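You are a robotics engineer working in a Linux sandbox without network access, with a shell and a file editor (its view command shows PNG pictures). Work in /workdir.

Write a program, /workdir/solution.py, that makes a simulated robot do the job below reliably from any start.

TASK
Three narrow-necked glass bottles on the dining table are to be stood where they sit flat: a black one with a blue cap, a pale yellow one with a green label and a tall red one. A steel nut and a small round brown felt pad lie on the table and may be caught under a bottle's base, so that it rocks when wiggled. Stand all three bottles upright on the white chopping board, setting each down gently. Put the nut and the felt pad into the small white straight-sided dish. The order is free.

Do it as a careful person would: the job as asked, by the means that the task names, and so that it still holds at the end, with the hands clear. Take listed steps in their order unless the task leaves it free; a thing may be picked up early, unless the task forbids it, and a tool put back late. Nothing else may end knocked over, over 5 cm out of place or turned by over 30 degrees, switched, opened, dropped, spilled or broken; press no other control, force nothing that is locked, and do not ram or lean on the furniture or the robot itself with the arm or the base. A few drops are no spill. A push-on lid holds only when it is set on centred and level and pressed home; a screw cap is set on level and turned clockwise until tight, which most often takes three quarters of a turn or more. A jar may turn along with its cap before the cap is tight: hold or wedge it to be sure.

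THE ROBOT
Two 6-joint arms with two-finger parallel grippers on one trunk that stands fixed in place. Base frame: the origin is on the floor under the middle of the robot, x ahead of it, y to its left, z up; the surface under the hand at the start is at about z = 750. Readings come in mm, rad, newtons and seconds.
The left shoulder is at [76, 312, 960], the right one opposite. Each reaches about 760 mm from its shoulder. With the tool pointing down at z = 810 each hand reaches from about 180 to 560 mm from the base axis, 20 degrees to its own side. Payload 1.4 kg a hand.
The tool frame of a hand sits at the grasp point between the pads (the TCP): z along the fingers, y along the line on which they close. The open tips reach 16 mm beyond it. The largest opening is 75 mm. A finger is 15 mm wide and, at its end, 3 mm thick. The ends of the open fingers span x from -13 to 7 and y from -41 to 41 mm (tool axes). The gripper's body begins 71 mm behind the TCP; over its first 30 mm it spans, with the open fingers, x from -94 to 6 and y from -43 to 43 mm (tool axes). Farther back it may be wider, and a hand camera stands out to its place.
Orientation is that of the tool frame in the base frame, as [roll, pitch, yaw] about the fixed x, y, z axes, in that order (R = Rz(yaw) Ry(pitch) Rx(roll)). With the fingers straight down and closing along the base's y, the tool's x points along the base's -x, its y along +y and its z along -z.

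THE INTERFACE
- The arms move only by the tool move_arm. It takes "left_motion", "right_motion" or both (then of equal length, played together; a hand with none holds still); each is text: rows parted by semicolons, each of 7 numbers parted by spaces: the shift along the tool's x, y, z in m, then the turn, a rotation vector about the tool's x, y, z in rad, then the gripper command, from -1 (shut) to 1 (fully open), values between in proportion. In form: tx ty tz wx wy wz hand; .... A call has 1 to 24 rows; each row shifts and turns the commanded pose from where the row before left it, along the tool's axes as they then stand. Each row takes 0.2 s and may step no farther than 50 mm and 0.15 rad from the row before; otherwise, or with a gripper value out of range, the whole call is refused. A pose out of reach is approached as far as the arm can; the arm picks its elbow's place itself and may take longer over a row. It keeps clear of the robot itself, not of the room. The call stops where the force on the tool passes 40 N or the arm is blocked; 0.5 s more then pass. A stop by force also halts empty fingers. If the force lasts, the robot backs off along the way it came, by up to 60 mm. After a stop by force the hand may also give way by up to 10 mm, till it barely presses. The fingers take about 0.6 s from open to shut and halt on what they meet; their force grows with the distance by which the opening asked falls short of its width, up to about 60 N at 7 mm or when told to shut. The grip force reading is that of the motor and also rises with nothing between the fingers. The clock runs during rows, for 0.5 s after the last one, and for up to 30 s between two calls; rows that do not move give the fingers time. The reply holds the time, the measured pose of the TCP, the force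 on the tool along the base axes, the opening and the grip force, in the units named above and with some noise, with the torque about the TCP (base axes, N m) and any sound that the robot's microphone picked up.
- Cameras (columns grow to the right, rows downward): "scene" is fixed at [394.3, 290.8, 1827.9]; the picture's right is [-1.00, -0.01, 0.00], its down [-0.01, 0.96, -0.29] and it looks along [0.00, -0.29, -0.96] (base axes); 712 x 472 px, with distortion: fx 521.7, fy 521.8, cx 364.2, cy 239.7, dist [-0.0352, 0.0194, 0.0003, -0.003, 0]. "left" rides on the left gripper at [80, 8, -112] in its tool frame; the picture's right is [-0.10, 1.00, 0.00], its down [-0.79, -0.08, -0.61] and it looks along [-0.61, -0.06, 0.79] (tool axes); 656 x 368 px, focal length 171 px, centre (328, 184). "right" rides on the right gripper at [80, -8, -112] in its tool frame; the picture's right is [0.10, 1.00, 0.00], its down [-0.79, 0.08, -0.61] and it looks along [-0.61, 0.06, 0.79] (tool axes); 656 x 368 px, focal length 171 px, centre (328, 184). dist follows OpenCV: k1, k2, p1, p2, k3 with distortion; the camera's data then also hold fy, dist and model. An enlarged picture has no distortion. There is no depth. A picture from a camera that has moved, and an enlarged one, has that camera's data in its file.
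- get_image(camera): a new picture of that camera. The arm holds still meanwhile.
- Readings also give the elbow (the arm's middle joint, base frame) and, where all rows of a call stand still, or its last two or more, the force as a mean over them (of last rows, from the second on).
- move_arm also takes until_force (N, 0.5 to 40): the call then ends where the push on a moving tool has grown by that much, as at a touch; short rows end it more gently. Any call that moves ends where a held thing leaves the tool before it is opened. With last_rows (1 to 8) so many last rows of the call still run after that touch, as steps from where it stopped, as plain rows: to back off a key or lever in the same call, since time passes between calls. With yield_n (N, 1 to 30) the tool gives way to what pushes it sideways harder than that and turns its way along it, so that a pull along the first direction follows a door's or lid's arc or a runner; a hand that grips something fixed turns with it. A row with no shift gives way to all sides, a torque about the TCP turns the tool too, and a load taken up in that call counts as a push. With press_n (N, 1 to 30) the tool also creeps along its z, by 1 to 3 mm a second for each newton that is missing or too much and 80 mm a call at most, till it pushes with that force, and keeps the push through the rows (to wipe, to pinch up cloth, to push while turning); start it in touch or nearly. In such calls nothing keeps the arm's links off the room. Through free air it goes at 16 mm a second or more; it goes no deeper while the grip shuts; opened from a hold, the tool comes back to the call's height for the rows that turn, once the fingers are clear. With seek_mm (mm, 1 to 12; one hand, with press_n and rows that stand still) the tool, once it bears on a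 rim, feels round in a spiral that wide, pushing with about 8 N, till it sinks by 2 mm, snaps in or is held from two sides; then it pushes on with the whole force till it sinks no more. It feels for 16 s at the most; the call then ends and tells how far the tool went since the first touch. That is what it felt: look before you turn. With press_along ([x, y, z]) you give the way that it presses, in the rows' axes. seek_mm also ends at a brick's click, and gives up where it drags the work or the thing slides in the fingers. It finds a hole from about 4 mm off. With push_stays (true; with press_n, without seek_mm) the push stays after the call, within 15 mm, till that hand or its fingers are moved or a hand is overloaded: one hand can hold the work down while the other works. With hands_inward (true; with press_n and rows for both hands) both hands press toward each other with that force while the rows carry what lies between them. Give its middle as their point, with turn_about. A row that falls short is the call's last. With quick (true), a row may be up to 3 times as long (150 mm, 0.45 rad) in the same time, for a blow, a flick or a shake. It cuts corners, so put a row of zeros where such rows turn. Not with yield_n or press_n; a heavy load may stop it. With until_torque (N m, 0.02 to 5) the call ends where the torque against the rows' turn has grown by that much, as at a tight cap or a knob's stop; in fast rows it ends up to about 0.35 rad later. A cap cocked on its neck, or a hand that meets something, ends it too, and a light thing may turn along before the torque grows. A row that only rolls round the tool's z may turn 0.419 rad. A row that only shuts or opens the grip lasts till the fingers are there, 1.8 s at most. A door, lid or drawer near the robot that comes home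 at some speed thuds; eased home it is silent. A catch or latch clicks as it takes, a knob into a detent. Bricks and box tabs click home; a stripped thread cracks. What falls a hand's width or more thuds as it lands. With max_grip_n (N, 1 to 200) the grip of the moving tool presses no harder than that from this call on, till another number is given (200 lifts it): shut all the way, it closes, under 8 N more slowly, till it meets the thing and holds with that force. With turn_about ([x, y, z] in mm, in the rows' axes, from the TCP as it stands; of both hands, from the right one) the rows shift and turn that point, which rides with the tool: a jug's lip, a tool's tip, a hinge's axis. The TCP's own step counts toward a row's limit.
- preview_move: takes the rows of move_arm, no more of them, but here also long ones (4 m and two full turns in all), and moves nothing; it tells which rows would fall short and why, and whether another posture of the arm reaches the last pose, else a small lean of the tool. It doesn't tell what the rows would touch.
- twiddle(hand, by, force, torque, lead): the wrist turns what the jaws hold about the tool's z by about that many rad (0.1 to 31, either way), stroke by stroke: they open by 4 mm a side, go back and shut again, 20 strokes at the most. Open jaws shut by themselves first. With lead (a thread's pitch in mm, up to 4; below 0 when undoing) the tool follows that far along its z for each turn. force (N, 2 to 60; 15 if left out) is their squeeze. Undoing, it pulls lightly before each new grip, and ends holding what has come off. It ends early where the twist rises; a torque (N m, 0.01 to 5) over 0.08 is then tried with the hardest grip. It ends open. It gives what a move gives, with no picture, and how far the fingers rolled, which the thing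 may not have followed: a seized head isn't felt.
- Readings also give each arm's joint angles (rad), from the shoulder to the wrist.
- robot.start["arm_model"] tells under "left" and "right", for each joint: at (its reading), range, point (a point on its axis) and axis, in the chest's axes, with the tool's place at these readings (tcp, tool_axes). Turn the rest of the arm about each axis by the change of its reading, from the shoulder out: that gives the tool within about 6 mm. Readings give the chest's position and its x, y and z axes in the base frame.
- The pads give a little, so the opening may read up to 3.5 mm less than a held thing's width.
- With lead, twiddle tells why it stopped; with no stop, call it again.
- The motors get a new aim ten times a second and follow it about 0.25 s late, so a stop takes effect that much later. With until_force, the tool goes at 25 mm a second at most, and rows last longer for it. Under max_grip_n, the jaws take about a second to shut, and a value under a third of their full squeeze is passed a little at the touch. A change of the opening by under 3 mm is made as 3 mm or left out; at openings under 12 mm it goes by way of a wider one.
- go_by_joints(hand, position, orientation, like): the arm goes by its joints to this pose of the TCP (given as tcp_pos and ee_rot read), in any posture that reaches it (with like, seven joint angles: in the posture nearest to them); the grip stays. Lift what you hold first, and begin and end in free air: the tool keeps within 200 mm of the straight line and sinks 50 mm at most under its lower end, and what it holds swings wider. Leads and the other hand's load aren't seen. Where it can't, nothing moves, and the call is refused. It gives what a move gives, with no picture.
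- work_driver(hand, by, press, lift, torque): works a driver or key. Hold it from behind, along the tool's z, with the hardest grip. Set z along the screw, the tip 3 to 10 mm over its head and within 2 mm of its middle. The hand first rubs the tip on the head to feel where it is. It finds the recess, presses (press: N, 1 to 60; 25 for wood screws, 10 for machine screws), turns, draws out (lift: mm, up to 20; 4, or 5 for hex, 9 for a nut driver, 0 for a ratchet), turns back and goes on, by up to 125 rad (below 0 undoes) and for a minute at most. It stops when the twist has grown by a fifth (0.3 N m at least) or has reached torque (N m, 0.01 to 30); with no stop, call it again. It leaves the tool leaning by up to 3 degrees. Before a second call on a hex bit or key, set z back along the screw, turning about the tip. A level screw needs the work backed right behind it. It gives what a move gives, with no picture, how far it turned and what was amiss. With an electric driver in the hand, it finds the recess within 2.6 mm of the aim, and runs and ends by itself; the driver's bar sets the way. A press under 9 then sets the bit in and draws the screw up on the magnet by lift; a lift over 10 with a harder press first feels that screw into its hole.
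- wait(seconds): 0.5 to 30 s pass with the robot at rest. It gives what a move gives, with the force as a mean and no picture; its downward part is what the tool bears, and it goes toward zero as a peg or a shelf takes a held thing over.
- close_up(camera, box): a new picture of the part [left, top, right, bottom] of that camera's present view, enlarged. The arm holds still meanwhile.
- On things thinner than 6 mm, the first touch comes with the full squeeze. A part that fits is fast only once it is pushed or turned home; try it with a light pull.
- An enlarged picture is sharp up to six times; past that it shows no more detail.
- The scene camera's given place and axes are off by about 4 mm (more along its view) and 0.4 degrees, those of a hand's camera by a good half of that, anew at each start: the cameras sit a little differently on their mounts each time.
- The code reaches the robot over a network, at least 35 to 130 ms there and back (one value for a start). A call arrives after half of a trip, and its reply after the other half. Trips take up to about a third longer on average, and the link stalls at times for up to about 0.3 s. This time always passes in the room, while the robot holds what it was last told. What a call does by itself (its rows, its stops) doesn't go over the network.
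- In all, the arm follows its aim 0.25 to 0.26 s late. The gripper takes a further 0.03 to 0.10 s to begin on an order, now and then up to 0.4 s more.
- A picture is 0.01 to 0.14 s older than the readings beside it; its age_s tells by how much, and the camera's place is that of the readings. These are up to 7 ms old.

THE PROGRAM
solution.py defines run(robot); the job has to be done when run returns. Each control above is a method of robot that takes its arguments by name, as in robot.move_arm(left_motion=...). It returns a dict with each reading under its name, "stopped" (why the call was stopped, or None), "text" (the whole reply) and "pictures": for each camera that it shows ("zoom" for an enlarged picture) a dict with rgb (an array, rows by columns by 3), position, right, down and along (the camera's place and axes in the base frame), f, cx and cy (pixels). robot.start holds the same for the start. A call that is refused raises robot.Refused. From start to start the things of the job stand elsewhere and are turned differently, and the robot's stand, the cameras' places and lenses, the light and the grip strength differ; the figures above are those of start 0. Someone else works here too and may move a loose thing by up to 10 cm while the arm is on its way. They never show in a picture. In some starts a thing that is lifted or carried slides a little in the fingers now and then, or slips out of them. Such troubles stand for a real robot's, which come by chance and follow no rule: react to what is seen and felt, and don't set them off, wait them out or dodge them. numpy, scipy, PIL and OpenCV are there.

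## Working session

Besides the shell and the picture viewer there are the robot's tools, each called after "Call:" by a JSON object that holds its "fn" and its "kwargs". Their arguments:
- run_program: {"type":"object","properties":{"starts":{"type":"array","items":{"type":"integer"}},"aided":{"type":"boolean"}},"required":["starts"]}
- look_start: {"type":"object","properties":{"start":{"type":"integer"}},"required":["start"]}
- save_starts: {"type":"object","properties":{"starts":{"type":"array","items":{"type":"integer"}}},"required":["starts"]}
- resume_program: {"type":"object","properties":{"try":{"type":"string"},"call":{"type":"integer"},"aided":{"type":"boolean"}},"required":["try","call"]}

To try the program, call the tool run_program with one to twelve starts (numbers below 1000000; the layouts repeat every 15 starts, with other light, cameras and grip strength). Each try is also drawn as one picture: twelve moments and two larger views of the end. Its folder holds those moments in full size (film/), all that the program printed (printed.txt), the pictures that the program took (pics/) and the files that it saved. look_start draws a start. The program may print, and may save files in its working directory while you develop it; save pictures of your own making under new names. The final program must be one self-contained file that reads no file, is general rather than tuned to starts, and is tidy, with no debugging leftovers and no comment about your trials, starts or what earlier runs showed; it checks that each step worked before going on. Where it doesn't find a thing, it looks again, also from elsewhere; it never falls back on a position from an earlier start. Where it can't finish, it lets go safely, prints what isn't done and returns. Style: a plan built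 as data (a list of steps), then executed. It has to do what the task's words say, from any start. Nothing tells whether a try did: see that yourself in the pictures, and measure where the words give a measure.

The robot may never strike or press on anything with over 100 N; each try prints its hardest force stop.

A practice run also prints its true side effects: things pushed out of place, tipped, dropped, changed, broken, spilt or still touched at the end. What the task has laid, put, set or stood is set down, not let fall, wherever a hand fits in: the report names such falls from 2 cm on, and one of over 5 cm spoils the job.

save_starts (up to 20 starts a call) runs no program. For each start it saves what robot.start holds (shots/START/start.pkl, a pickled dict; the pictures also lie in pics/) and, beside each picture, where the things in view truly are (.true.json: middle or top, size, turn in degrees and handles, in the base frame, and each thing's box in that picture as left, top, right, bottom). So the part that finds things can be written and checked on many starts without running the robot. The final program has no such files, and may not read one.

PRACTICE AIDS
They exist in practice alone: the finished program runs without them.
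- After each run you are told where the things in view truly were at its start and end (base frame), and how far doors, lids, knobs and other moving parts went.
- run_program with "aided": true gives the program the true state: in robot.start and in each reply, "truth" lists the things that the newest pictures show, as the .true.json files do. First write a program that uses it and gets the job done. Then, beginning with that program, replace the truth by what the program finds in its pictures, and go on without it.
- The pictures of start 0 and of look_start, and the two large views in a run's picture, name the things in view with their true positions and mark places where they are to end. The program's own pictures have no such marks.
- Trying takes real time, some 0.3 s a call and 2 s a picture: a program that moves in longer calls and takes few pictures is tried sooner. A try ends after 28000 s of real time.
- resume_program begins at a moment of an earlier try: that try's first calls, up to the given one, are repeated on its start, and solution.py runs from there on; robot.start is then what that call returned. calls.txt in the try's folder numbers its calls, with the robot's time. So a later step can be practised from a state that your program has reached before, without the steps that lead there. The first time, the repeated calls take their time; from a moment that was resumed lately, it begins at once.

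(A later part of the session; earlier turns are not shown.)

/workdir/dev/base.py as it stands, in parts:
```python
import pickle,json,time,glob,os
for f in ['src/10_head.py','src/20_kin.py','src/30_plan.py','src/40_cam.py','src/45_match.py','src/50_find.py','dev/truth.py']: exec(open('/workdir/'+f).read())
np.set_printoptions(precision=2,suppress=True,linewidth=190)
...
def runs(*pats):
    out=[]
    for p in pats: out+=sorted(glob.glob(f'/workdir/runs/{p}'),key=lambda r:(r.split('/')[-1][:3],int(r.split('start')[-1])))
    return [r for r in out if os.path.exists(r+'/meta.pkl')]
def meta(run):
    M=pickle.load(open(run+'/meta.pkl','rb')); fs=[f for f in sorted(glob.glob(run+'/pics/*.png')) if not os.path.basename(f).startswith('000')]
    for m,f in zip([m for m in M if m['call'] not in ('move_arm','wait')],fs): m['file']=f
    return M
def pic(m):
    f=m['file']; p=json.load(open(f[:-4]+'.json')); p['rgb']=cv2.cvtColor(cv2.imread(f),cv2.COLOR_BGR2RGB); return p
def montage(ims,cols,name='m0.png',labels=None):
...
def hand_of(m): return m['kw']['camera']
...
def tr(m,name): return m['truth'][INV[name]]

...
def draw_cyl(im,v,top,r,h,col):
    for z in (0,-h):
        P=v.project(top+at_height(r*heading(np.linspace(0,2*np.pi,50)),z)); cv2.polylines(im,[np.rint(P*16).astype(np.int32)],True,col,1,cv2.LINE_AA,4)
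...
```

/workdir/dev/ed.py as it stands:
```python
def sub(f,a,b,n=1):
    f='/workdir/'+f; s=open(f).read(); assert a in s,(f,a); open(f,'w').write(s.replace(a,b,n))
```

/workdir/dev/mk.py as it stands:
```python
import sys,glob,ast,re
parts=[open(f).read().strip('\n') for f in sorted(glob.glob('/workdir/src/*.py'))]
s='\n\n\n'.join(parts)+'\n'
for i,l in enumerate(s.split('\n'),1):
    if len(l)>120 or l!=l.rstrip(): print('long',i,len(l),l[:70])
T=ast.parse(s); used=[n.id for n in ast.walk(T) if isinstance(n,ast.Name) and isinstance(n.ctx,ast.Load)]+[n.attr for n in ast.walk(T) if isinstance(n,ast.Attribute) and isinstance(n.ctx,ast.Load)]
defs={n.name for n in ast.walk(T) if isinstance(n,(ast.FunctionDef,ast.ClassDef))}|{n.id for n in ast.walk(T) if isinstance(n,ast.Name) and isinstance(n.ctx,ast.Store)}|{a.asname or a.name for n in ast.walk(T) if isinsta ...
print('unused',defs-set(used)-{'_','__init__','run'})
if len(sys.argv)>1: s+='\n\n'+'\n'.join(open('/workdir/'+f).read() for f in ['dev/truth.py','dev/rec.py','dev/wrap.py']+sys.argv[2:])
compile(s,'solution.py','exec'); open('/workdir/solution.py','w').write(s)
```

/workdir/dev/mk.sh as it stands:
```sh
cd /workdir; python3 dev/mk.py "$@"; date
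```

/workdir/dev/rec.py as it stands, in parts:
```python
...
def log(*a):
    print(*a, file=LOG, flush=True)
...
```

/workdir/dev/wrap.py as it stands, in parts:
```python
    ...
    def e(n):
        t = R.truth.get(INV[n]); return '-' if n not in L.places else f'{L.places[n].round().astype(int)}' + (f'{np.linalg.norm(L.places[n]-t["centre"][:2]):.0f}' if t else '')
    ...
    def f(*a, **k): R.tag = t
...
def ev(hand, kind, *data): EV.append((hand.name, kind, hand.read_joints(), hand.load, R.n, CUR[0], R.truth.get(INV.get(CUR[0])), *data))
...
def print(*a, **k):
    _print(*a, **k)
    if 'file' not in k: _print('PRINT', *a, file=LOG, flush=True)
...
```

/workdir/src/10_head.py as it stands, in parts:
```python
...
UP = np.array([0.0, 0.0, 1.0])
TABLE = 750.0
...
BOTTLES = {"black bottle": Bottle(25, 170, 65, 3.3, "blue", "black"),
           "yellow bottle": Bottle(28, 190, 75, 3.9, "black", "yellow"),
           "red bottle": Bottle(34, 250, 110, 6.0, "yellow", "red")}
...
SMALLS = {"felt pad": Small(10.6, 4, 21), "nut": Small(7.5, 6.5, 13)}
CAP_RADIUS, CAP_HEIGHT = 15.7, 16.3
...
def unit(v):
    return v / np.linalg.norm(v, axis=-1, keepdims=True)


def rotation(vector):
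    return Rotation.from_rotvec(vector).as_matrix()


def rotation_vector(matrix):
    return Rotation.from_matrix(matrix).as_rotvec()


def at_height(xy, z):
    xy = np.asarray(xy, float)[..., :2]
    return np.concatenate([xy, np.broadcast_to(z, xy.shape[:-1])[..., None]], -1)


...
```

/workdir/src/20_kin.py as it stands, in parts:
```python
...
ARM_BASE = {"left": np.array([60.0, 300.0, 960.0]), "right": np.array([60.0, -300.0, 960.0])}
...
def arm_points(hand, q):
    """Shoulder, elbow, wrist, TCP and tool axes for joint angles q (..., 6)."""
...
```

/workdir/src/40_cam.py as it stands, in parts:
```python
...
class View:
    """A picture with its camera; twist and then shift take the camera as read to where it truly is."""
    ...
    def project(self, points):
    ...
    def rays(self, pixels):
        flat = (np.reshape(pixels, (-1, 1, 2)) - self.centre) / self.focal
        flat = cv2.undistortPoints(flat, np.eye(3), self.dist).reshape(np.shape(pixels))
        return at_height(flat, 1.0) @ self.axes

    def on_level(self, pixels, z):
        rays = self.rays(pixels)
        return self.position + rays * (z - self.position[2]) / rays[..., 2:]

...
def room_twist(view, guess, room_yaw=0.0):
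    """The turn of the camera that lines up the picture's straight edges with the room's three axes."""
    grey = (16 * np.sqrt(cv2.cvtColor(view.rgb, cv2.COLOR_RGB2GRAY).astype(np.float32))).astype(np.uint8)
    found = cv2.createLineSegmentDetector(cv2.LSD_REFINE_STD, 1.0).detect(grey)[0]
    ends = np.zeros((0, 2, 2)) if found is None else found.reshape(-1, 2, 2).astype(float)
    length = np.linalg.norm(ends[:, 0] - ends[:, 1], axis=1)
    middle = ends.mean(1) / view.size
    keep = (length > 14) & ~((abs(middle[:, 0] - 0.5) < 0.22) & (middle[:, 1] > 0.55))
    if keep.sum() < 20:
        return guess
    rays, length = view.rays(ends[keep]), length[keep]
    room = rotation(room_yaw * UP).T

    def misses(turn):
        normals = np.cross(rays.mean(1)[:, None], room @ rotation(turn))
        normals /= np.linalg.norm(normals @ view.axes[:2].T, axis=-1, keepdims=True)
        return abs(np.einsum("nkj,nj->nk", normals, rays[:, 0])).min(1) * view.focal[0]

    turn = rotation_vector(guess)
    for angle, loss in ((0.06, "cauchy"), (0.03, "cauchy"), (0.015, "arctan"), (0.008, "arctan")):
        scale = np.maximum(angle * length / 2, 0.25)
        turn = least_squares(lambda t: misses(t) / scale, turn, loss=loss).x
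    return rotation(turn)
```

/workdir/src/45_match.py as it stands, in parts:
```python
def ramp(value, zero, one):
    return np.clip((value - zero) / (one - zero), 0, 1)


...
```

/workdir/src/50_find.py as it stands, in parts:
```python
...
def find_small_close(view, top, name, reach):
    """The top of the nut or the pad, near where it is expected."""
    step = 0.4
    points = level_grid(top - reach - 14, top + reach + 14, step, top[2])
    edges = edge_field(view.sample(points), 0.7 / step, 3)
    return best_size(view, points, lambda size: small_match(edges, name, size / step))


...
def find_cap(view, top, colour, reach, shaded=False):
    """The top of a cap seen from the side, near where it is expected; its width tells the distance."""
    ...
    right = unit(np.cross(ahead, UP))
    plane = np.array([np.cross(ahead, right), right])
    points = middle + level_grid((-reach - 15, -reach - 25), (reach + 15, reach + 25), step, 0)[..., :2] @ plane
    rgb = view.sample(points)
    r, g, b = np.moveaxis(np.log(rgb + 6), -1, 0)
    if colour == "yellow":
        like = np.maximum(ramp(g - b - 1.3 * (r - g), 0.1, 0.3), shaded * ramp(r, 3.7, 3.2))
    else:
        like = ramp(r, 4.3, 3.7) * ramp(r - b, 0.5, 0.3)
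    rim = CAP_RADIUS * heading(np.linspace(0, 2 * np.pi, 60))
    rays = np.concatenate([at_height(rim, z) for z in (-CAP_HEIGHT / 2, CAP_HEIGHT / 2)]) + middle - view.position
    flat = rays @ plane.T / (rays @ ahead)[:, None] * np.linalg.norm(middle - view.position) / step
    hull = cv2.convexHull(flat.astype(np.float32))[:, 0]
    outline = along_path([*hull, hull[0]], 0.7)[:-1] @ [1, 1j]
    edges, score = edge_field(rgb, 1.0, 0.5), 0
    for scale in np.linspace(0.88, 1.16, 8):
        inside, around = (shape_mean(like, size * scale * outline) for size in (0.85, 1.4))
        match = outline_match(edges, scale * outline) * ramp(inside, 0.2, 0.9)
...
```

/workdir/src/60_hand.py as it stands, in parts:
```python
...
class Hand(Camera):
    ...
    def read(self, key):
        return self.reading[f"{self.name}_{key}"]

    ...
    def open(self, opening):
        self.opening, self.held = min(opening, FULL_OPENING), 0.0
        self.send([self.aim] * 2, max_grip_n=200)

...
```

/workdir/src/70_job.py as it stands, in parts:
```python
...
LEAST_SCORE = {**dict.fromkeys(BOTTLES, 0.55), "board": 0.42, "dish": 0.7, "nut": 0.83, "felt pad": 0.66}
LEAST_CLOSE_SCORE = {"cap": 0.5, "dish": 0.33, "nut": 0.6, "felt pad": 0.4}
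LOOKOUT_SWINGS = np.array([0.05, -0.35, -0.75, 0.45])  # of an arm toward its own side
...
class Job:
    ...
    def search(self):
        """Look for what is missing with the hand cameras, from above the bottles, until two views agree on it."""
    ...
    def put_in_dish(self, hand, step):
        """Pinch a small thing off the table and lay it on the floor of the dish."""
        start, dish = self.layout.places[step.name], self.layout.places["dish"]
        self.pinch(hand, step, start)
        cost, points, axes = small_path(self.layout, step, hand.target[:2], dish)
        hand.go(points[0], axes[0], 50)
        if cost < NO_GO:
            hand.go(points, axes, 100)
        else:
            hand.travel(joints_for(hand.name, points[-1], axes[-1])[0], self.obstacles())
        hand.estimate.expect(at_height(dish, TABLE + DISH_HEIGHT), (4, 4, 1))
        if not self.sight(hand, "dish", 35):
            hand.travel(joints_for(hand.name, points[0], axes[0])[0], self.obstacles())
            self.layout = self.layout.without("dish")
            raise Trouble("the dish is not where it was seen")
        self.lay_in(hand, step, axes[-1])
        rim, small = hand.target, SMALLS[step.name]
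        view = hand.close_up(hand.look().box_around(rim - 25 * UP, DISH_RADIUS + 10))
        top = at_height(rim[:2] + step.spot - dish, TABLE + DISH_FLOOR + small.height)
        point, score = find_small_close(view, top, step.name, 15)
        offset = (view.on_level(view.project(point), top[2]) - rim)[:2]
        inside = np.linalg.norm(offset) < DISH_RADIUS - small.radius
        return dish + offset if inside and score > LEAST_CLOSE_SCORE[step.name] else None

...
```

View /workdir/m0.png

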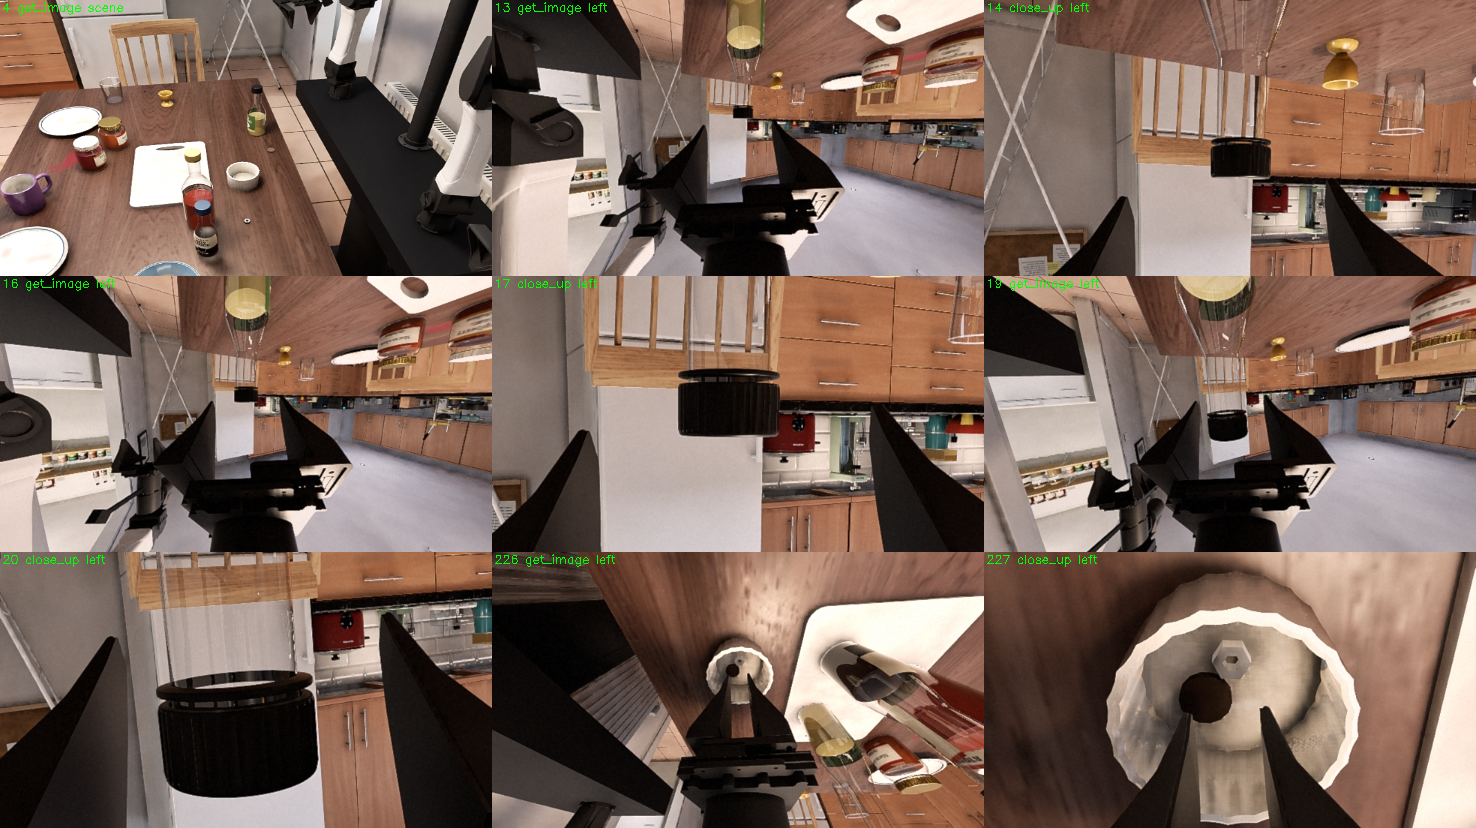

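```bash
cd /workdir; python3 - <<'EOF'
exec(open('/workdir/dev/base.py').read())
M=meta('/workdir/runs/025_start327')
for n,(u,v) in ((14,(257,160)),(17,(237,130)),(20,(237,200))):
    im=pic([m for m in M if m['n']==n][0])['rgb']; s=im.shape[1]/492; u,v=int(u*s),int(v*s)
    p=im[v-10:v+10,u-20:u+20].reshape(-1,3); print(n,im.shape,p.mean(0),p.std(0),np.log(p.mean(0)+6))
EOF
cat dev/t_cap.py | head -50
```

```text
14 (368, 656, 3) [11.14  7.33  5.54] [4.41 3.45 2.83] [2.84 2.59 2.45]
17 (368, 656, 3) [11.05  7.27  5.49] [3.35 2.58 2.11] [2.84 2.59 2.44]
20 (368, 656, 3) [8.01 5.31 4.21] [2.59 2.2  2.1 ] [2.64 2.43 2.32]
exec(open('dev/base.py').read())
rng=np.random.default_rng(0); rows=[]; line=[]
for run in runs(*ALL):
    M=cached(run); out=[]; prev=None
    for m in M:
        if 'twist' in m and m['call']=='close_up' and m['tag'][0] in ('cap_far','cap_near','cap_at'):
            n=m['tag'][1]; t=tr(m,n); top=at_height(t['centre'],t['foot_top_z'][1]); v=view_of(m); far=m['tag'][0]=='cap_far'
            f=find_cap(v,top+rng.normal(size=3)*[4,4,1] if far else prev,BOTTLES[n].cap_colour,40 if far else 15); prev=f.point
            d=unit(at_height(top-v.position,0)); e=f.point-top; h=hand_of(m)
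            rows.append(dict(run=run,n=m['n'],hand=h,kind=m['tag'][0],name=n,score=f.score,e=e,loc=np.array([e@d,e@np.cross(UP,d),e[2]]),pose=rpose(m['last'],h),twist=m['twist']))
pickle.dump(rows,open('/tmp/cap.pkl','wb'))
A=np.array([r['loc'] for r in rows]).reshape(-1,3,3); S=np.array([r['score'] for r in rows]).reshape(-1,3)
print('scores',np.sort(S,0)[:4].T); print('far-near',(A[:,0]-A[:,1]).mean(0),(A[:,0]-A[:,1]).std(0),'at-near',(A[:,2]-A[:,1]).mean(0),(A[:,2]-A[:,1]).std(0),'near',A[:,1].mean(0),A[:,1].std(0))
for i in range(len(A)):
    if abs(A[i]-A[i,1]).max()>6: print(rows[3*i]['run'][-7:],rows[3*i]['n'],rows[3*i]['name'][:3],S[i],A[i].round().ravel())
```

```bash
cd /workdir; cut -c1-165 runs/025_start327/log.txt | grep "==\|sight" | sed -n '10,22p'; cat > dev/t_cap2.py <<'EOF'
import sys
exec(open('/workdir/dev/base.py').read())
def capset():
    out=[]
    for run in runs('01[2-9]*','02[0-9]*'):
        if '022' in run or '021' in run: continue
        for m in meta(run):
            if m['call']=='close_up' and isinstance(m['tag'],tuple) and m['tag'][0]=='sight' and m['tag'][1] in BOTTLES and hand_of(m)!='scene' and 'file' in m:
                t=tr(m,m['tag'][1]); out.append((run[-12:],m['n'],m['tag'][1],m['file'],at_height(t['centre'],t['foot_top_z'][1])))
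    return out
if not os.path.exists('/tmp/capset.pkl'): pickle.dump(capset(),open('/tmp/capset.pkl','wb'))
C=pickle.load(open('/tmp/capset.pkl','rb'))
def case(c):
    v=View(pic({'file':c[3]})); d=np.linalg.norm(c[4]-v.position); top=v.position+d*unit(v.rays(v.size/2.))+8*UP
    half=v.size[1]/2/v.focal[0]*d; return v,top,float(np.clip(half*0.8-25,12,45))
if len(sys.argv)>1:
    R=[]
    for c in C[int(sys.argv[1])::2]:
        v,top,reach=case(c); f=find_cap(v,top,BOTTLES[c[2]].cap_colour,reach); mid=v.project(f.point-8*UP)
        pos=np.rint(mid).astype(int); p=v.rgb[max(pos[1]-6,0):pos[1]+6,max(pos[0]-10,0):pos[0]+10].reshape(-1,3).mean(0)
        R.append((c[0],c[1],c[2],f.score,mid,np.linalg.norm(f.point-v.position)-np.linalg.norm(c[4]-v.position),p))
    pickle.dump(R,open(f'/tmp/cap_{sys.argv[2]}{sys.argv[1]}.pkl','wb'))
EOF
rm -f /tmp/capset.pkl; python3 dev/t_cap2.py; time (OMP_NUM_THREADS=1 python3 dev/t_cap2.py 0 a & OMP_NUM_THREADS=1 python3 dev/t_cap2.py 1 a; wait); cat > dev/t_cap3.py <<'EOF'
import pickle,sys,numpy as np
np.set_printoptions(precision=2,suppress=True,linewidth=190)
ld=lambda k:sorted(pickle.load(open(f'/tmp/cap_{k}0.pkl','rb'))+pickle.load(open(f'/tmp/cap_{k}1.pkl','rb')),key=lambda r:r[:2])
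R=ld(sys.argv[1]); print(len(R))
for n in ('black','yellow','red'):
    A=[r for r in R if r[2].startswith(n)]; S=np.array([r[3] for r in A]); D=np.array([r[5] for r in A]); print(n,len(A),np.sort(S)[:10],'depth',np.percentile(D,[0,1,10,50,90,99,100]).round())
    for r in sorted(A,key=lambda r:r[3])[:8]: print('   ',r[0],r[1],round(r[3],2),round(r[5]),r[6].round())
if len(sys.argv)>2:
    for a,b in zip(R,ld(sys.argv[2])):
        if np.linalg.norm(a[4]-b[4])>6 or abs(a[5]-b[5])>6: print('diff',a[:3],round(a[3],2),round(b[3],2),a[4]-b[4],round(a[5]),round(b[5]))
EOF
python3 dev/t_cap3.py a
```

```text
== black bottle left [ 30. -10. -32.] [548.  -4.] 6
 87 sight cap 0.99 miss [ 25.7 -19.5   3.7] rel [-24.7  -5.2  88.8] off [  15   39  -28   -6  -20 -108] | [515 223 750 920] t0
 90 sight cap 0.99 miss [ 3.7 -1.7 -1. ] rel [-14.5  -1.   33.1] off [  22   28  -20   -2  -31 -102] | [515 223 750 920] t0
 93 sight cap 1.00 miss [ 0.3 -0.1 -2.2] rel [-14.4   0.5  -6. ] off [  22   15  -10    1  -31 -103] | [515 223 750 920] t0
118 sight cap 1.02 miss [ 0.1 -3.  -0.1] rel [-19.   -0.   71.2] off [  24   14   -6    6  -32 -100] | [546  -5 761 931] t0
== yellow bottle left [ 30. -35. -40.] [ 548. -116.] 9
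130 sight cap 0.88 miss [3.4 0.5 3.4] rel [-17.5   1.9  73.2] off [  16   21   -8    3  -20 -103] | [ 327 -260  750  940] t0
133 sight cap 0.99 miss [ 27.9 -22.7   1.1] rel [-13.5  -2.9  31.7] off [  17   19   -7    2  -19 -102] | [ 327 -260  750  940] t0
136 sight cap 1.00 miss [ 3.9  1.3 -0.3] rel [-13.6   1.7  -6.2] off [  11   16   -2    3  -13 -105] | [ 327 -260  750  940] t0
164 sight cap 0.69 miss [-4.3  0.7 -2.6] rel [-21.9   0.5  67.1] off [  13   13   -5    9  -14 -108] | [ 542 -116  761  951] t0
== felt pad right [31. 90. 40. 90.] [395.  -21.7] 0
176 sight sma 0.76 miss [-14.8   1.2  -4. ] rel [14.5  7.1 83.2] off [  9  17 -30  63 -35 -33] | [ 303 -149  750  754] t0
179 sight sma 0.70 miss [-0.1  2.  -2.9] rel [ 0.7  2.1 28.6] off [  7  15 -29  64 -35 -33] | [ 303 -149  750  754] t0
801
black 270 [0.79 0.79 0.83 0.86 0.89 0.9  0.9  0.9  0.91 0.91] depth [-15.  -7.  -3.   3.   9.  15.  22.]
    023_start207 158 0.79 -2 [ 5.  7. 12.]
    019_start252 112 0.79 -2 [ 6.  9. 16.]
    025_start327 90 0.83 -5 [18. 22. 31.]
    s/013_start5 531 0.86 -1 [33. 46. 60.]
    023_start201 53 0.89 4 [ 5.  7. 12.]
    s/013_start5 387 0.9 0 [ 7. 12. 20.]
    023_start207 183 0.9 -1 [ 5.  8. 15.]
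    /012_start23 78 0.9 6 [ 5.  7. 13.]
yellow 285 [0.09 0.5  0.5  0.55 0.58 0.61 0.62 0.66 0.68 0.69] depth [-22.  -9.  -6.   1.   7.  28.  39.]
    019_start211 31 0.09 19 [72. 70. 70.]
    025_start327 14 0.5 8 [10.  7.  6.]
    025_start327 17 0.5 39 [9. 6. 5.]
    s/014_start5 245 0.55 2 [19. 15. 11.]
    s/013_start5 292 0.58 2 [21. 17. 12.]
    025_start327 164 0.61 1 [11.  8.  6.]
    019_start254 102 0.62 0 [7. 5. 4.]
    019_start209 100 0.66 -6 [10.  7.  6.]
red 246 [0.52 0.83 0.84 0.86 0.86 0.87 0.87 0.87 0.88 0.89] depth [-14.  -7.  -4.   1.   6.   9.  10.]
    023_start207 115 0.52 -1 [36. 24.  7.]
    025_start317 84 0.83 3 [22. 16.  4.]
    019_start252 67 0.84 -3 [56. 42. 16.]
    019_start252 95 0.86 0 [80. 62. 27.]
    s/013_start5 733 0.86 -2 [112.  90.  42.]
    023_start201 179 0.87 -3 [70. 55. 24.]
    023_start207 109 0.87 0 [57. 40. 15.]
    s/014_start5 483 0.87 -3 [104.  83.  37.]
real	0m46.479s
user	1m26.280s
sys	0m3.554s
```

```bash
cd /workdir; python3 - <<'EOF'
exec(open('/workdir/dev/ed.py').read())
sub('src/50_find.py','''        like = ramp(r, 4.3, 3.7) * ramp(r - b, 0.5, 0.3)
''','''        like = ramp(r, 4.3, 3.7) * ramp(rgb[..., 0] - 1.3 * rgb[..., 2], 14, 7)
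''')
EOF
(OMP_NUM_THREADS=1 python3 dev/t_cap2.py 0 b & OMP_NUM_THREADS=1 python3 dev/t_cap2.py 1 b; wait); python3 dev/t_cap3.py b a | sed -n '2p;11,20p;29,$p'; cat > dev/t_cap4.py <<'EOF'
import sys; k=sys.argv.pop(1)
exec(open('/workdir/dev/t_cap2.py').read())
ld=lambda k:sorted(pickle.load(open(f'/tmp/cap_{k}0.pkl','rb'))+pickle.load(open(f'/tmp/cap_{k}1.pkl','rb')),key=lambda r:r[:2])
R=[r for r in ld(k) if abs(r[5])>14 or r[3]<0.72]; ims=[];lab=[]
for r in R[:24]:
    c=[c for c in C if c[:2]==r[:2]][0]; v,top,reach=case(c); f=find_cap(v,top,BOTTLES[c[2]].cap_colour,reach); im=(255*(v.rgb/255.)**0.6).astype(np.uint8); draw_cyl(im,v,f.point,CAP_RADIUS,CAP_HEIGHT,(0,255,0))
    u=np.clip(r[4].astype(int),[120,90],[536,278]); ims.append(im[u[1]-90:u[1]+90,u[0]-120:u[0]+120]); lab.append(f'{r[0][-7:]} {r[1]} {r[3]:.2f} {r[5]:.0f}')
print(len(R)); montage(ims,6,labels=lab)
EOF
python3 dev/t_cap4.py b
```

```text
black 270 [0.78 0.79 0.83 0.85 0.89 0.9  0.9  0.9  0.9  0.91] depth [-15.  -7.  -3.   2.   8.  15.  22.]
yellow 285 [0.09 0.68 0.79 0.81 0.82 0.83 0.84 0.85 0.86 0.86] depth [-23. -10.  -6.   0.   6.  14.  19.]
    019_start211 31 0.09 19 [72. 70. 70.]
    023_start207 96 0.68 2 [4. 3. 3.]
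    019_start229 45 0.79 0 [7. 6. 6.]
    019_start252 53 0.81 2 [6. 5. 4.]
    023_start207 63 0.82 2 [4. 3. 3.]
    025_start317 33 0.83 2 [5. 5. 5.]
    025_start327 164 0.84 1 [11.  8.  6.]
    020_start229 43 0.85 1 [8. 7. 8.]
red 246 [0.52 0.83 0.84 0.86 0.86 0.87 0.87 0.87 0.88 0.89] depth [-14.  -7.  -4.   1.   6.   9.  10.]
diff ('/012_start14', 62, 'yellow bottle') 0.94 0.74 [-1.42 -6.13] -4 -4
diff ('/012_start16', 17, 'yellow bottle') 1.0 0.97 [-0.58 -6.99] 16 16
diff ('/012_start17', 14, 'yellow bottle') 1.01 1.02 [ 0.49 -6.4 ] 2 2
diff ('/012_start17', 17, 'yellow bottle') 0.98 0.99 [2.61 0.25] -4 2
diff ('/012_start17', 43, 'yellow bottle') 0.99 0.97 [ 1.46 -9.08] 1 4
diff ('/012_start20', 14, 'yellow bottle') 1.04 1.0 [ 0.94 -6.12] 1 4
diff ('/012_start25', 53, 'yellow bottle') 1.02 0.82 [-2.21 -8.88] 3 4
diff ('/012_start28', 90, 'yellow bottle') 0.98 0.91 [ -0.85 -10.41] 4 4
diff ('/013_start11', 104, 'yellow bottle') 0.96 0.89 [-1.   -6.39] -6 -4
diff ('/013_start13', 86, 'yellow bottle') 1.01 0.94 [ -0.89 -10.33] 1 1
diff ('/014_start11', 108, 'yellow bottle') 0.97 0.9 [-1.03 -6.39] -6 -4
diff ('019_start209', 133, 'yellow bottle') 0.99 0.87 [-1.61 -5.83] -2 -2
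diff ('019_start211', 146, 'yellow bottle') 0.98 0.98 [-4.75 -0.42] -17 5
diff ('019_start217', 75, 'yellow bottle') 1.04 1.02 [ 0.98 -9.81] 0 0
diff ('019_start230', 16, 'yellow bottle') 1.03 1.02 [ 0.61 -7.6 ] 6 6
diff ('019_start230', 96, 'yellow bottle') 1.03 1.01 [ 0.42 -7.35] 7 7
diff ('023_start201', 99, 'yellow bottle') 0.94 0.95 [-0.57 -7.03] 6 6
diff ('025_start320', 15, 'yellow bottle') 1.01 0.99 [ 0.02 -6.28] 4 2
diff ('025_start322', 110, 'yellow bottle') 1.0 1.0 [ 0.59 -7.6 ] 0 0
diff ('025_start325', 15, 'yellow bottle') 0.97 0.95 [-0.53 -6.15] -1 -1
diff ('025_start327', 17, 'yellow bottle') 0.87 0.5 [11.16 -0.89] 4 39
diff ('025_start327', 133, 'yellow bottle') 0.9 0.87 [10.56 -1.86] 0 34
diff ('s/013_start5', 77, 'yellow bottle') 1.04 0.97 [-0.05 -7.25] 5 2
diff ('s/013_start5', 175, 'yellow bottle') 0.99 0.92 [7.26 2.27] 4 28
diff ('s/014_start5', 26, 'yellow bottle') 0.99 1.0 [2.49 0.24] 0 7
diff ('s/014_start5', 127, 'yellow bottle') 1.01 0.93 [8.26 0.75] 4 31
diff ('s/014_start5', 172, 'yellow bottle') 1.03 0.97 [ 0.48 -7.25] 4 4
diff ('s/020_start5', 15, 'yellow bottle') 1.0 1.0 [ 0.66 -7.33] 4 4
14
```

View /workdir/m0.png

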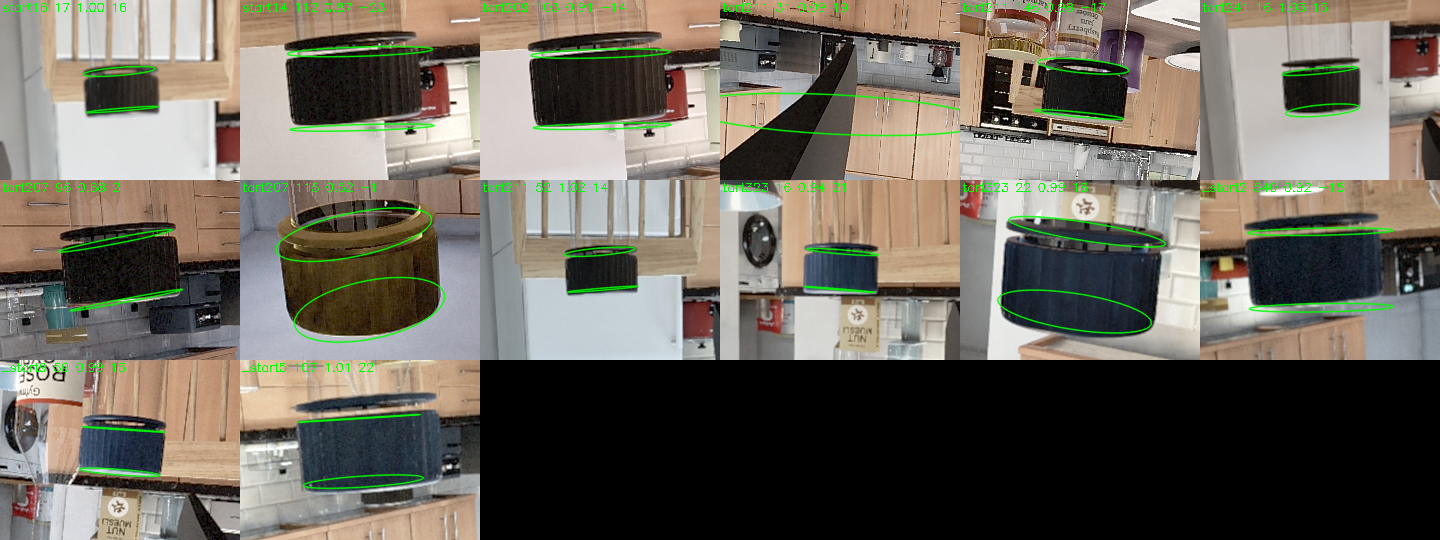

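```bash
cd /workdir; cat > dev/t_tw.py <<'EOF'
exec(open('/workdir/dev/base.py').read())
np.set_printoptions(precision=0)
for run in runs('019*','020*','023*','025*'):
    E=[e for e in pickle.load(open(run+'/ev.pkl','rb')) if e[1]=='look' and e[-1] is not None]
    for h in ARM_BASE:
        T=[(e[4],rotation_vector(e[-1])@arm_points(h,e[2])[4]*1000) for e in E if e[0]==h]
        if len(T)>3 and abs(T[0][1]-T[2][1]).max()>25: print(run[-12:],h,*[f'{n} {t}' for n,t in T[:4]])
EOF
python3 dev/t_tw.py
```

```text
019_start200 left 54 [-0.  0.  0.] 57 [-10.  25.   9.] 60 [-12.  27.   7.] 68 [-7. 40.  9.]
019_start209 left 13 [-0. -0.  0.] 32 [-46. -35.  29.] 99 [-48. -27.  41.] 102 [-58. -25.  33.]
019_start209 right 51 [-0.  0.  0.] 54 [ 9. 21. 32.] 58 [ 8. 23. 31.] 66 [ 4. 27. 33.]
019_start217 left 110 [-0. -0.  0.] 113 [ 29. -20. -25.] 116 [ 21. -20. -29.] 122 [ 24. -10. -29.]
019_start217 right 13 [0. 0. 0.] 16 [28. 49. -1.] 19 [26. 47. -3.] 39 [ 5. 58. 35.]
019_start229 left 82 [ 0. -0. -0.] 85 [ 17. -29. -15.] 88 [ 29. -30. -12.] 95 [ 29. -23.  -7.]
019_start229 right 13 [ 0. -0. -0.] 16 [ 32. -46. -73.] 19 [ 27. -47. -80.] 25 [ 31. -40. -76.]
019_start230 left 141 [-0.  0. -0.] 144 [-24.  33.  21.] 147 [-35.  28.  10.] 154 [-30.  34.   9.]
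019_start241 left 15 [ 0.  0. -0.] 18 [  9.  19. -38.] 21 [-15.  22. -43.] 30 [ 45.  29. -22.]
019_start244 right 12 [ 0. -0.  0.] 15 [ 29. -42. -70.] 18 [ 25. -43. -75.] 24 [ 26. -38. -75.]
019_start246 left 62 [-0.  0. -0.] 65 [-30.  33. -57.] 68 [ -1.  33. -38.] 75 [  2.  41. -37.]
019_start246 right 15 [ 0.  0. -0.] 18 [ 18.  43. -68.] 21 [ 18.  44. -70.] 29 [ 16.  49. -68.]
019_start248 left 60 [-0. -0.  0.] 63 [-53. -55.  16.] 66 [-35. -52.  28.] 74 [-73. -48.  10.]
019_start248 right 15 [-0.  0.  0.] 18 [20. 42. 93.] 21 [19. 51. 89.] 27 [14. 49. 92.]
019_start252 left 15 [ 0. -0. -0.] 18 [  19.   23. -105.] 21 [  18.   22. -105.] 33 [  22.   28. -104.]
019_start254 left 14 [-0. -0.  0.] 33 [-54. -43.  33.] 101 [-51. -36.  41.] 104 [-64. -34.  35.]
019_start254 right 53 [-0.  0.  0.] 56 [12. 16. 33.] 60 [12. 17. 34.] 67 [ 8. 24. 32.]
s/020_start2 left 95 [-0. -0.  0.] 98 [ 16. -14.  59.] 101 [ 16. -12.  59.] 108 [12. -1. 60.]
020_start111 left 108 [ 0. -0. -0.] 111 [ -8.  18. -53.] 114 [-38.  25. -77.] 213 [  3.  17. -51.]
020_start111 right 15 [-0. -0. -0.] 18 [ -5.  12. -26.] 21 [ -2.  20. -30.] 28 [  0.  21. -32.]
020_start217 left 100 [ 0. -0. -0.] 103 [ 28. -20. -26.] 106 [ 20. -19. -31.] 114 [ 26. -11. -29.]
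020_start217 right 13 [-0.  0. -0.] 16 [28. 48.  0.] 19 [25. 48. -4.] 27 [23. 56. -2.]
020_start229 left 54 [ 0. -0. -0.] 57 [ 17. -27. -13.] 60 [ -7. -27. -32.] 67 [ 36. -24.  -6.]
020_start229 right 13 [ 0.  0. -0.] 16 [ 33. -46. -74.] 19 [ 26. -47. -79.] 25 [ 30. -41. -77.]
020_start230 left 60 [-0.  0.  0.] 63 [-10.  32.  14.] 66 [-11.  31.  13.] 74 [-7. 44. 13.]
023_start201 right 40 [-0.  0. -0.] 49 [-0.  0. -0.] 52 [ 12.  38. -62.] 55 [ 15.  37. -63.]
023_start208 right 32 [0. 0. 0.] 35 [15. 52. 28.] 38 [13. 51. 27.] 209 [ 7. 48. 49.]
023_start213 right 37 [-0.  0.  0.] 40 [-11.  25.  36.] 43 [-13.  26.  40.] 50 [-15.  31.  38.]
025_start315 left 14 [ 0. -0. -0.] 17 [  3. -51.  17.] 20 [  4. -51.  20.] 27 [  1. -44.  19.]
025_start315 right 56 [ 0. -0. -0.] 59 [ 11. -29.  12.] 62 [  3. -28.   6.] 68 [ 11. -23.   9.]
025_start316 left 15 [ 0. -0. -0.] 18 [-12.  18. -43.] 21 [-22.  16. -50.] 31 [ 28.  27. -31.]
025_start317 left 77 [ 0. -0. -0.] 80 [ 21. -17.  61.] 83 [ 22. -16.  61.] 90 [22. -6. 61.]
025_start320 left 59 [ 0. -0. -0.] 62 [-16.  28.   5.] 65 [-15.  29.   7.] 83 [-13.  26.  13.]
025_start322 left 60 [ 0. -0. -0.] 63 [ 25. -22. -25.] 66 [ 22. -22. -27.] 74 [ 22. -12. -29.]
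025_start322 right 15 [-0. -0.  0.] 18 [27. 50. -2.] 21 [26. 52. -4.] 27 [22. 57. -1.]
025_start323 left 63 [-0. -0. -0.] 66 [-33. -53.  17.] 69 [-34. -52.  22.] 76 [-67. -46.   5.]
025_start323 right 15 [-0. -0.  0.] 18 [20. 42. 88.] 21 [15. 48. 86.] 29 [10. 50. 86.]
025_start324 left 100 [-0. -0. -0.] 103 [-13. -60.  16.] 106 [-10. -59.  17.] 113 [-29. -52.   8.]
025_start324 right 16 [-0.  0.  0.] 19 [  1. 105. -27.] 23 [  2. 108. -32.] 33 [ -2. 112. -28.]
025_start325 left 14 [-0. -0.  0.] 17 [-28. -12.   7.] 20 [-38. -10.  -2.] 27 [-25.  -5.  11.]
025_start326 left 101 [-0. -0.  0.] 104 [ -7. -23.  30.] 107 [ -8. -25.  31.] 116 [ -9. -12.  35.]
025_start326 right 14 [-0.  0.  0.] 27 [ 15. -11. -43.] 48 [ -3.  25. -62.] 51 [ -4.  26. -64.]
025_start327 left 13 [ 0. -0. -0.] 16 [  -6.   20. -114.] 19 [  11.   20. -105.] 86 [  29.    2. -106.]
025_start327 right 39 [ 0.  0. -0.] 42 [ 22.  62. -47.] 45 [ 26.  60. -45.] 53 [ 22.  71. -46.]
025_start328 left 59 [-0.  0. -0.] 62 [-39.  11. -26.] 65 [-25.  10. -18.] 71 [-21.  17. -11.]
025_start328 right 13 [0. 0. 0.] 16 [12. 50. 24.] 19 [ 9. 51. 28.] 25 [ 9. 54. 27.]
025_start329 left 13 [-0. -0.  0.] 26 [-64.  -9.  28.] 93 [-40. -30.  47.] 96 [-61. -29.  34.]
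```

```bash
cd /workdir; python3 - <<'EOF'
exec(open('/workdir/dev/ed.py').read())
sub('src/40_cam.py','''        turn = least_squares(lambda t: misses(t) / scale, turn, loss=loss).x
''','''        turn += least_squares(lambda change: misses(turn + change) / scale, np.zeros(3), x_scale=0.05, loss=loss).x
''')
EOF
cat > dev/t_tw2.py <<'EOF'
exec(open('/workdir/dev/base.py').read())
np.set_printoptions(precision=0)
D=[]
for run in runs('019*','025*'):
    E=[e for e in pickle.load(open(run+'/ev.pkl','rb')) if e[1]=='look' and e[-1] is not None]; M={m['n']:m for m in meta(run)}
    L=open(run+'/log.txt').read()
    v=View(pic([m for m in M.values() if m['call']=='get_image'][0])); yaw=rotation_vector(room_twist(v,np.eye(3)))[2]; ry=np.clip(yaw,-.012,.012)-yaw
    for h in ARM_BASE:
        T=[e for e in E if e[0]==h]; ax=lambda e,R:rotation_vector(R)@arm_points(h,e[2])[4]*1000
        new=ax(T[0],room_twist(View(pic(M[T[0][4]])),rotation(np.ones(3)*1e-16),ry)); d=new-ax(T[1],T[1][-1]); D.append(d)
        if abs(d).max()>25: print(run[-12:],h,new,ax(T[1],T[1][-1]),ax(T[2],T[2][-1]))
print(np.std(D,0))
EOF
python3 dev/t_tw2.py; grep -h -A1 "opened" runs/025*/log.txt | grep "scores sma" | awk '{print $3}' | sort | tr '\n' ' '; grep -h "opened" runs/025_start324/log.txt | tail -2;  grep -A1 "== nut\|== felt" runs/025_start324/log.txt | grep ==
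```

```text
019_start211 left [ 31.   5. -39.] [ 0. -0. -0.] [ 0. -0. -0.]
019_start211 right [ 28.   6. -24.] [ 0.  0. -0.] [ 0.  0. -0.]
019_start241 left [ 41.  22. -21.] [  9.  19. -38.] [-15.  22. -43.]
025_start315 left [-67. -49. -20.] [  3. -51.  17.] [  4. -51.  20.]
0.51 0.52 0.64 0.65 0.65 0.67 0.70 0.73 0.76 0.79 0.80 0.81 0.83 0.84 0.85 0.85 0.85 0.86 0.87 0.87 0.90 0.90 0.91 0.93 236 opened    [388.9 -83.5 772.1] e [-0.4 -0.8  0.9] w 0.0 0.3 op 27.9 | [384 -81 754 758] t0
274 opened    [382.5 -97.  773.2] e [1.4 2.7 3.3] w 0.0 -0.7 op 20.1 | [393 -92 753 767] t27
== felt pad left [-148.   90.  -50.   74.] [384.8 -81.2] 21
== nut right [124.  90.  93.  90.] [388.  -96.7] 15Traceback (most recent call last):
  File "/workdir/dev/t_tw2.py", line 11, in <module>
    if abs(d).max()>25: print(run[-12:],h,new,ax(T[1],T[1][-1]),ax(T[2],T[2][-1]))
                                                                   ~^^^
IndexError: list index out of range
```

```bash
cd /workdir; cat > dev/t_in.py <<'EOF'
exec(open('/workdir/dev/base.py').read())
out={}
for run in runs('025*','023*','020*'):
    M=meta(run); k=0
    for i,m in enumerate(M):
        if m['call']=='close_up' and m['tag']==('sight','dish') and M[i-3]['call']=='move_arm' and i>4 and any(x['call']=='close_up' and x['tag']==('sight','dish') for x in M[i-9:i-2]):
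            v=View(pic(m)); top=v.on_level(v.size/2.,TABLE+20); top[2]=TABLE+11
            held='nut' if m['last'][hand_of(m)+'_opening']<24 else 'felt pad'
            for n in SMALLS: out.setdefault((n,'laid' if n==held else 'absent' if k==0 else 'other'),[]).append(round(find_small_close(v,top,n,20).score,2))
            k+=1
for k in sorted(out): print(k,sorted(out[k]))
EOF
python3 dev/t_in.py
```

```text
('felt pad', 'absent') [0.35, 0.46, 0.57]
('felt pad', 'laid') [0.65, 0.65, 0.78, 0.79, 0.8, 0.8, 0.83, 0.84, 0.85, 0.85, 0.86, 0.86, 0.86, 0.86, 0.87, 0.87, 0.87, 0.88, 0.9, 0.9, 0.91, 0.91, 0.93]
('felt pad', 'other') [0.41, 0.44, 0.53, 0.53, 0.53, 0.53, 0.57, 0.58, 0.59, 0.6, 0.63, 0.66, 0.7, 0.73, 0.78, 0.79, 0.83, 0.83, 0.85, 0.86, 0.93]
('nut', 'absent') [0.28, 0.29, 0.29, 0.29, 0.29, 0.3, 0.31, 0.31, 0.31, 0.31, 0.32, 0.32, 0.32, 0.32, 0.33, 0.34, 0.34, 0.36, 0.36, 0.37, 0.44]
('nut', 'laid') [0.5, 0.5, 0.61, 0.63, 0.66, 0.68, 0.71, 0.73, 0.74, 0.79, 0.83, 0.84, 0.85, 0.86, 0.86, 0.87, 0.9, 0.91, 0.91, 0.91, 0.91, 0.91, 0.92, 0.92]
('nut', 'other') [0.83, 0.9]
```

```bash
cd /workdir; python3 - <<'EOF'
exec(open('/workdir/dev/ed.py').read())
sub('src/70_job.py','''if inside and score > LEAST_CLOSE_SCORE[step.name] else None''','''if inside and score > LEAST_CLOSE_SCORE["in the dish"] else None''')
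sub('src/70_job.py','''"nut": 0.6, "felt pad": 0.4}''','''"nut": 0.6, "felt pad": 0.4, "in the dish": 0.4}''')
EOF
sh dev/mk.sh dev; cat > dev/audit.py <<'EOF'
import sys,re,glob,numpy as np,os
for f in sorted(glob.glob(f'/workdir/runs/{sys.argv[1]}*/log.txt')):
    out=[]; cur=None; prev=None
    for l in open(f):
        if l.startswith('=='): cur=l.split()[1]; k=0; c=int(l.split()[-1]); out+=[f'cost {cur} {c}']*(c>40)
        m=re.search(r'^ *(\d+) sight (sma|cap|rim) (-?[\d.]+) miss \[([^\]]*)\]',l)
        if m:
            s=float(m.group(3)); d=np.linalg.norm([float(v) for v in m.group(4).split()]); k+=1
            if s<{'sma':.5,'cap':.75,'rim':.5}[m.group(2)] or d>(25 if k==1 else 14): out.append(f'{m.group(1)} {cur} {m.group(2)}{k} s{s} d{d:.0f}')
        m=re.search(r'^ *(\d+) (at|shut|to open|opened|taken|sl .*?) +\[([^\]]*)\].*\| \[([^\]]*)\] t(\d+)',l)
        if m and cur in('black','yellow','red'):
            t=np.array(m.group(4).split(),float); tilt=int(m.group(5))
            if tilt>3: out.append(f'{m.group(1)} {cur} tilt {tilt}')
            if m.group(2)=='opened' and prev is not None and np.linalg.norm(t-prev)>3.5: out.append(f'{m.group(1)} {cur} {m.group(2)} moved {t-prev}')
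            if m.group(2)=='shut' and np.linalg.norm(t-prev)>3.5: out.append(f'{m.group(1)} {cur} shut moved {t-prev}')
            if m.group(2).startswith('sl') and (t[2]<763 or int(m.group(2).split()[1])>5): out.append(f'{m.group(1)} {cur} {m.group(2)[:11]} true foot {t[2]:.0f}')
            prev=t
        if re.search('STOP|SOUND|SEARCH',l) or 'PRINT' in l and 'Done' not in l: out.append(l.strip()[:70])
    print(f.split('/')[-2][-8:],'; '.join(out))
EOF
python3 dev/audit.py 025
```

```text
unused set()
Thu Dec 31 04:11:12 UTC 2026
start315 145 felt sma2 s0.72 d15
start316 140 red opened moved [ 5.  0.  1. -2.]
start317 19 felt sma2 s0.16 d42; PRINT felt pad: the felt pad is not where it was seen
start320 STOP 69 stopped in row 3 (left hand): the arm was blocked; the command; PRINT red bottle: the left hand lost its grip
start322 91 red sl 0 0.88 f true foot 761; 190 nut sma2 s0.28 d36; PRINT nut: the nut is not where it was seen
start323 16 black cap1 s0.94 d28
start324 17 black cap1 s0.99 d34; 20 black cap2 s1.02 d19; STOP 35 stopped in row 7 (right hand): the held thing left the tool; t; PRINT black bottle: the right hand lost its grip; 88 yellow cap4 s1.0 d14; 104 red cap2 s1.03 d15; 117 red sl 6 0.95 f true foot 768; 120 red sl 6 0.95 f true foot 771; 150 black cap2 s0.98 d17; STOP 157 stopped in row 5 (left hand): the held thing left the tool; t; PRINT black bottle: the left hand lost its grip; 232 felt rim4 s0.66 d15; 271 nut rim4 s0.65 d15
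start325 
start326 
start327 14 yellow cap1 s0.51 d11; 17 yellow cap2 s0.56 d36; 20 yellow cap3 s0.66 d13; PRINT yellow bottle: the fingers missed the yellow bottle; 87 black cap1 s0.99 d32; 133 yellow cap2 s0.99 d36; 164 yellow cap4 s0.69 d5; SEARCH {'nut'}; PRINT Not done: the nut is not seen in the dish.
start328 
start329 184 felt sma2 s0.19 d15; PRINT felt pad: the felt pad is not where it was seen; 206 felt sma3 s0.48 d3
```

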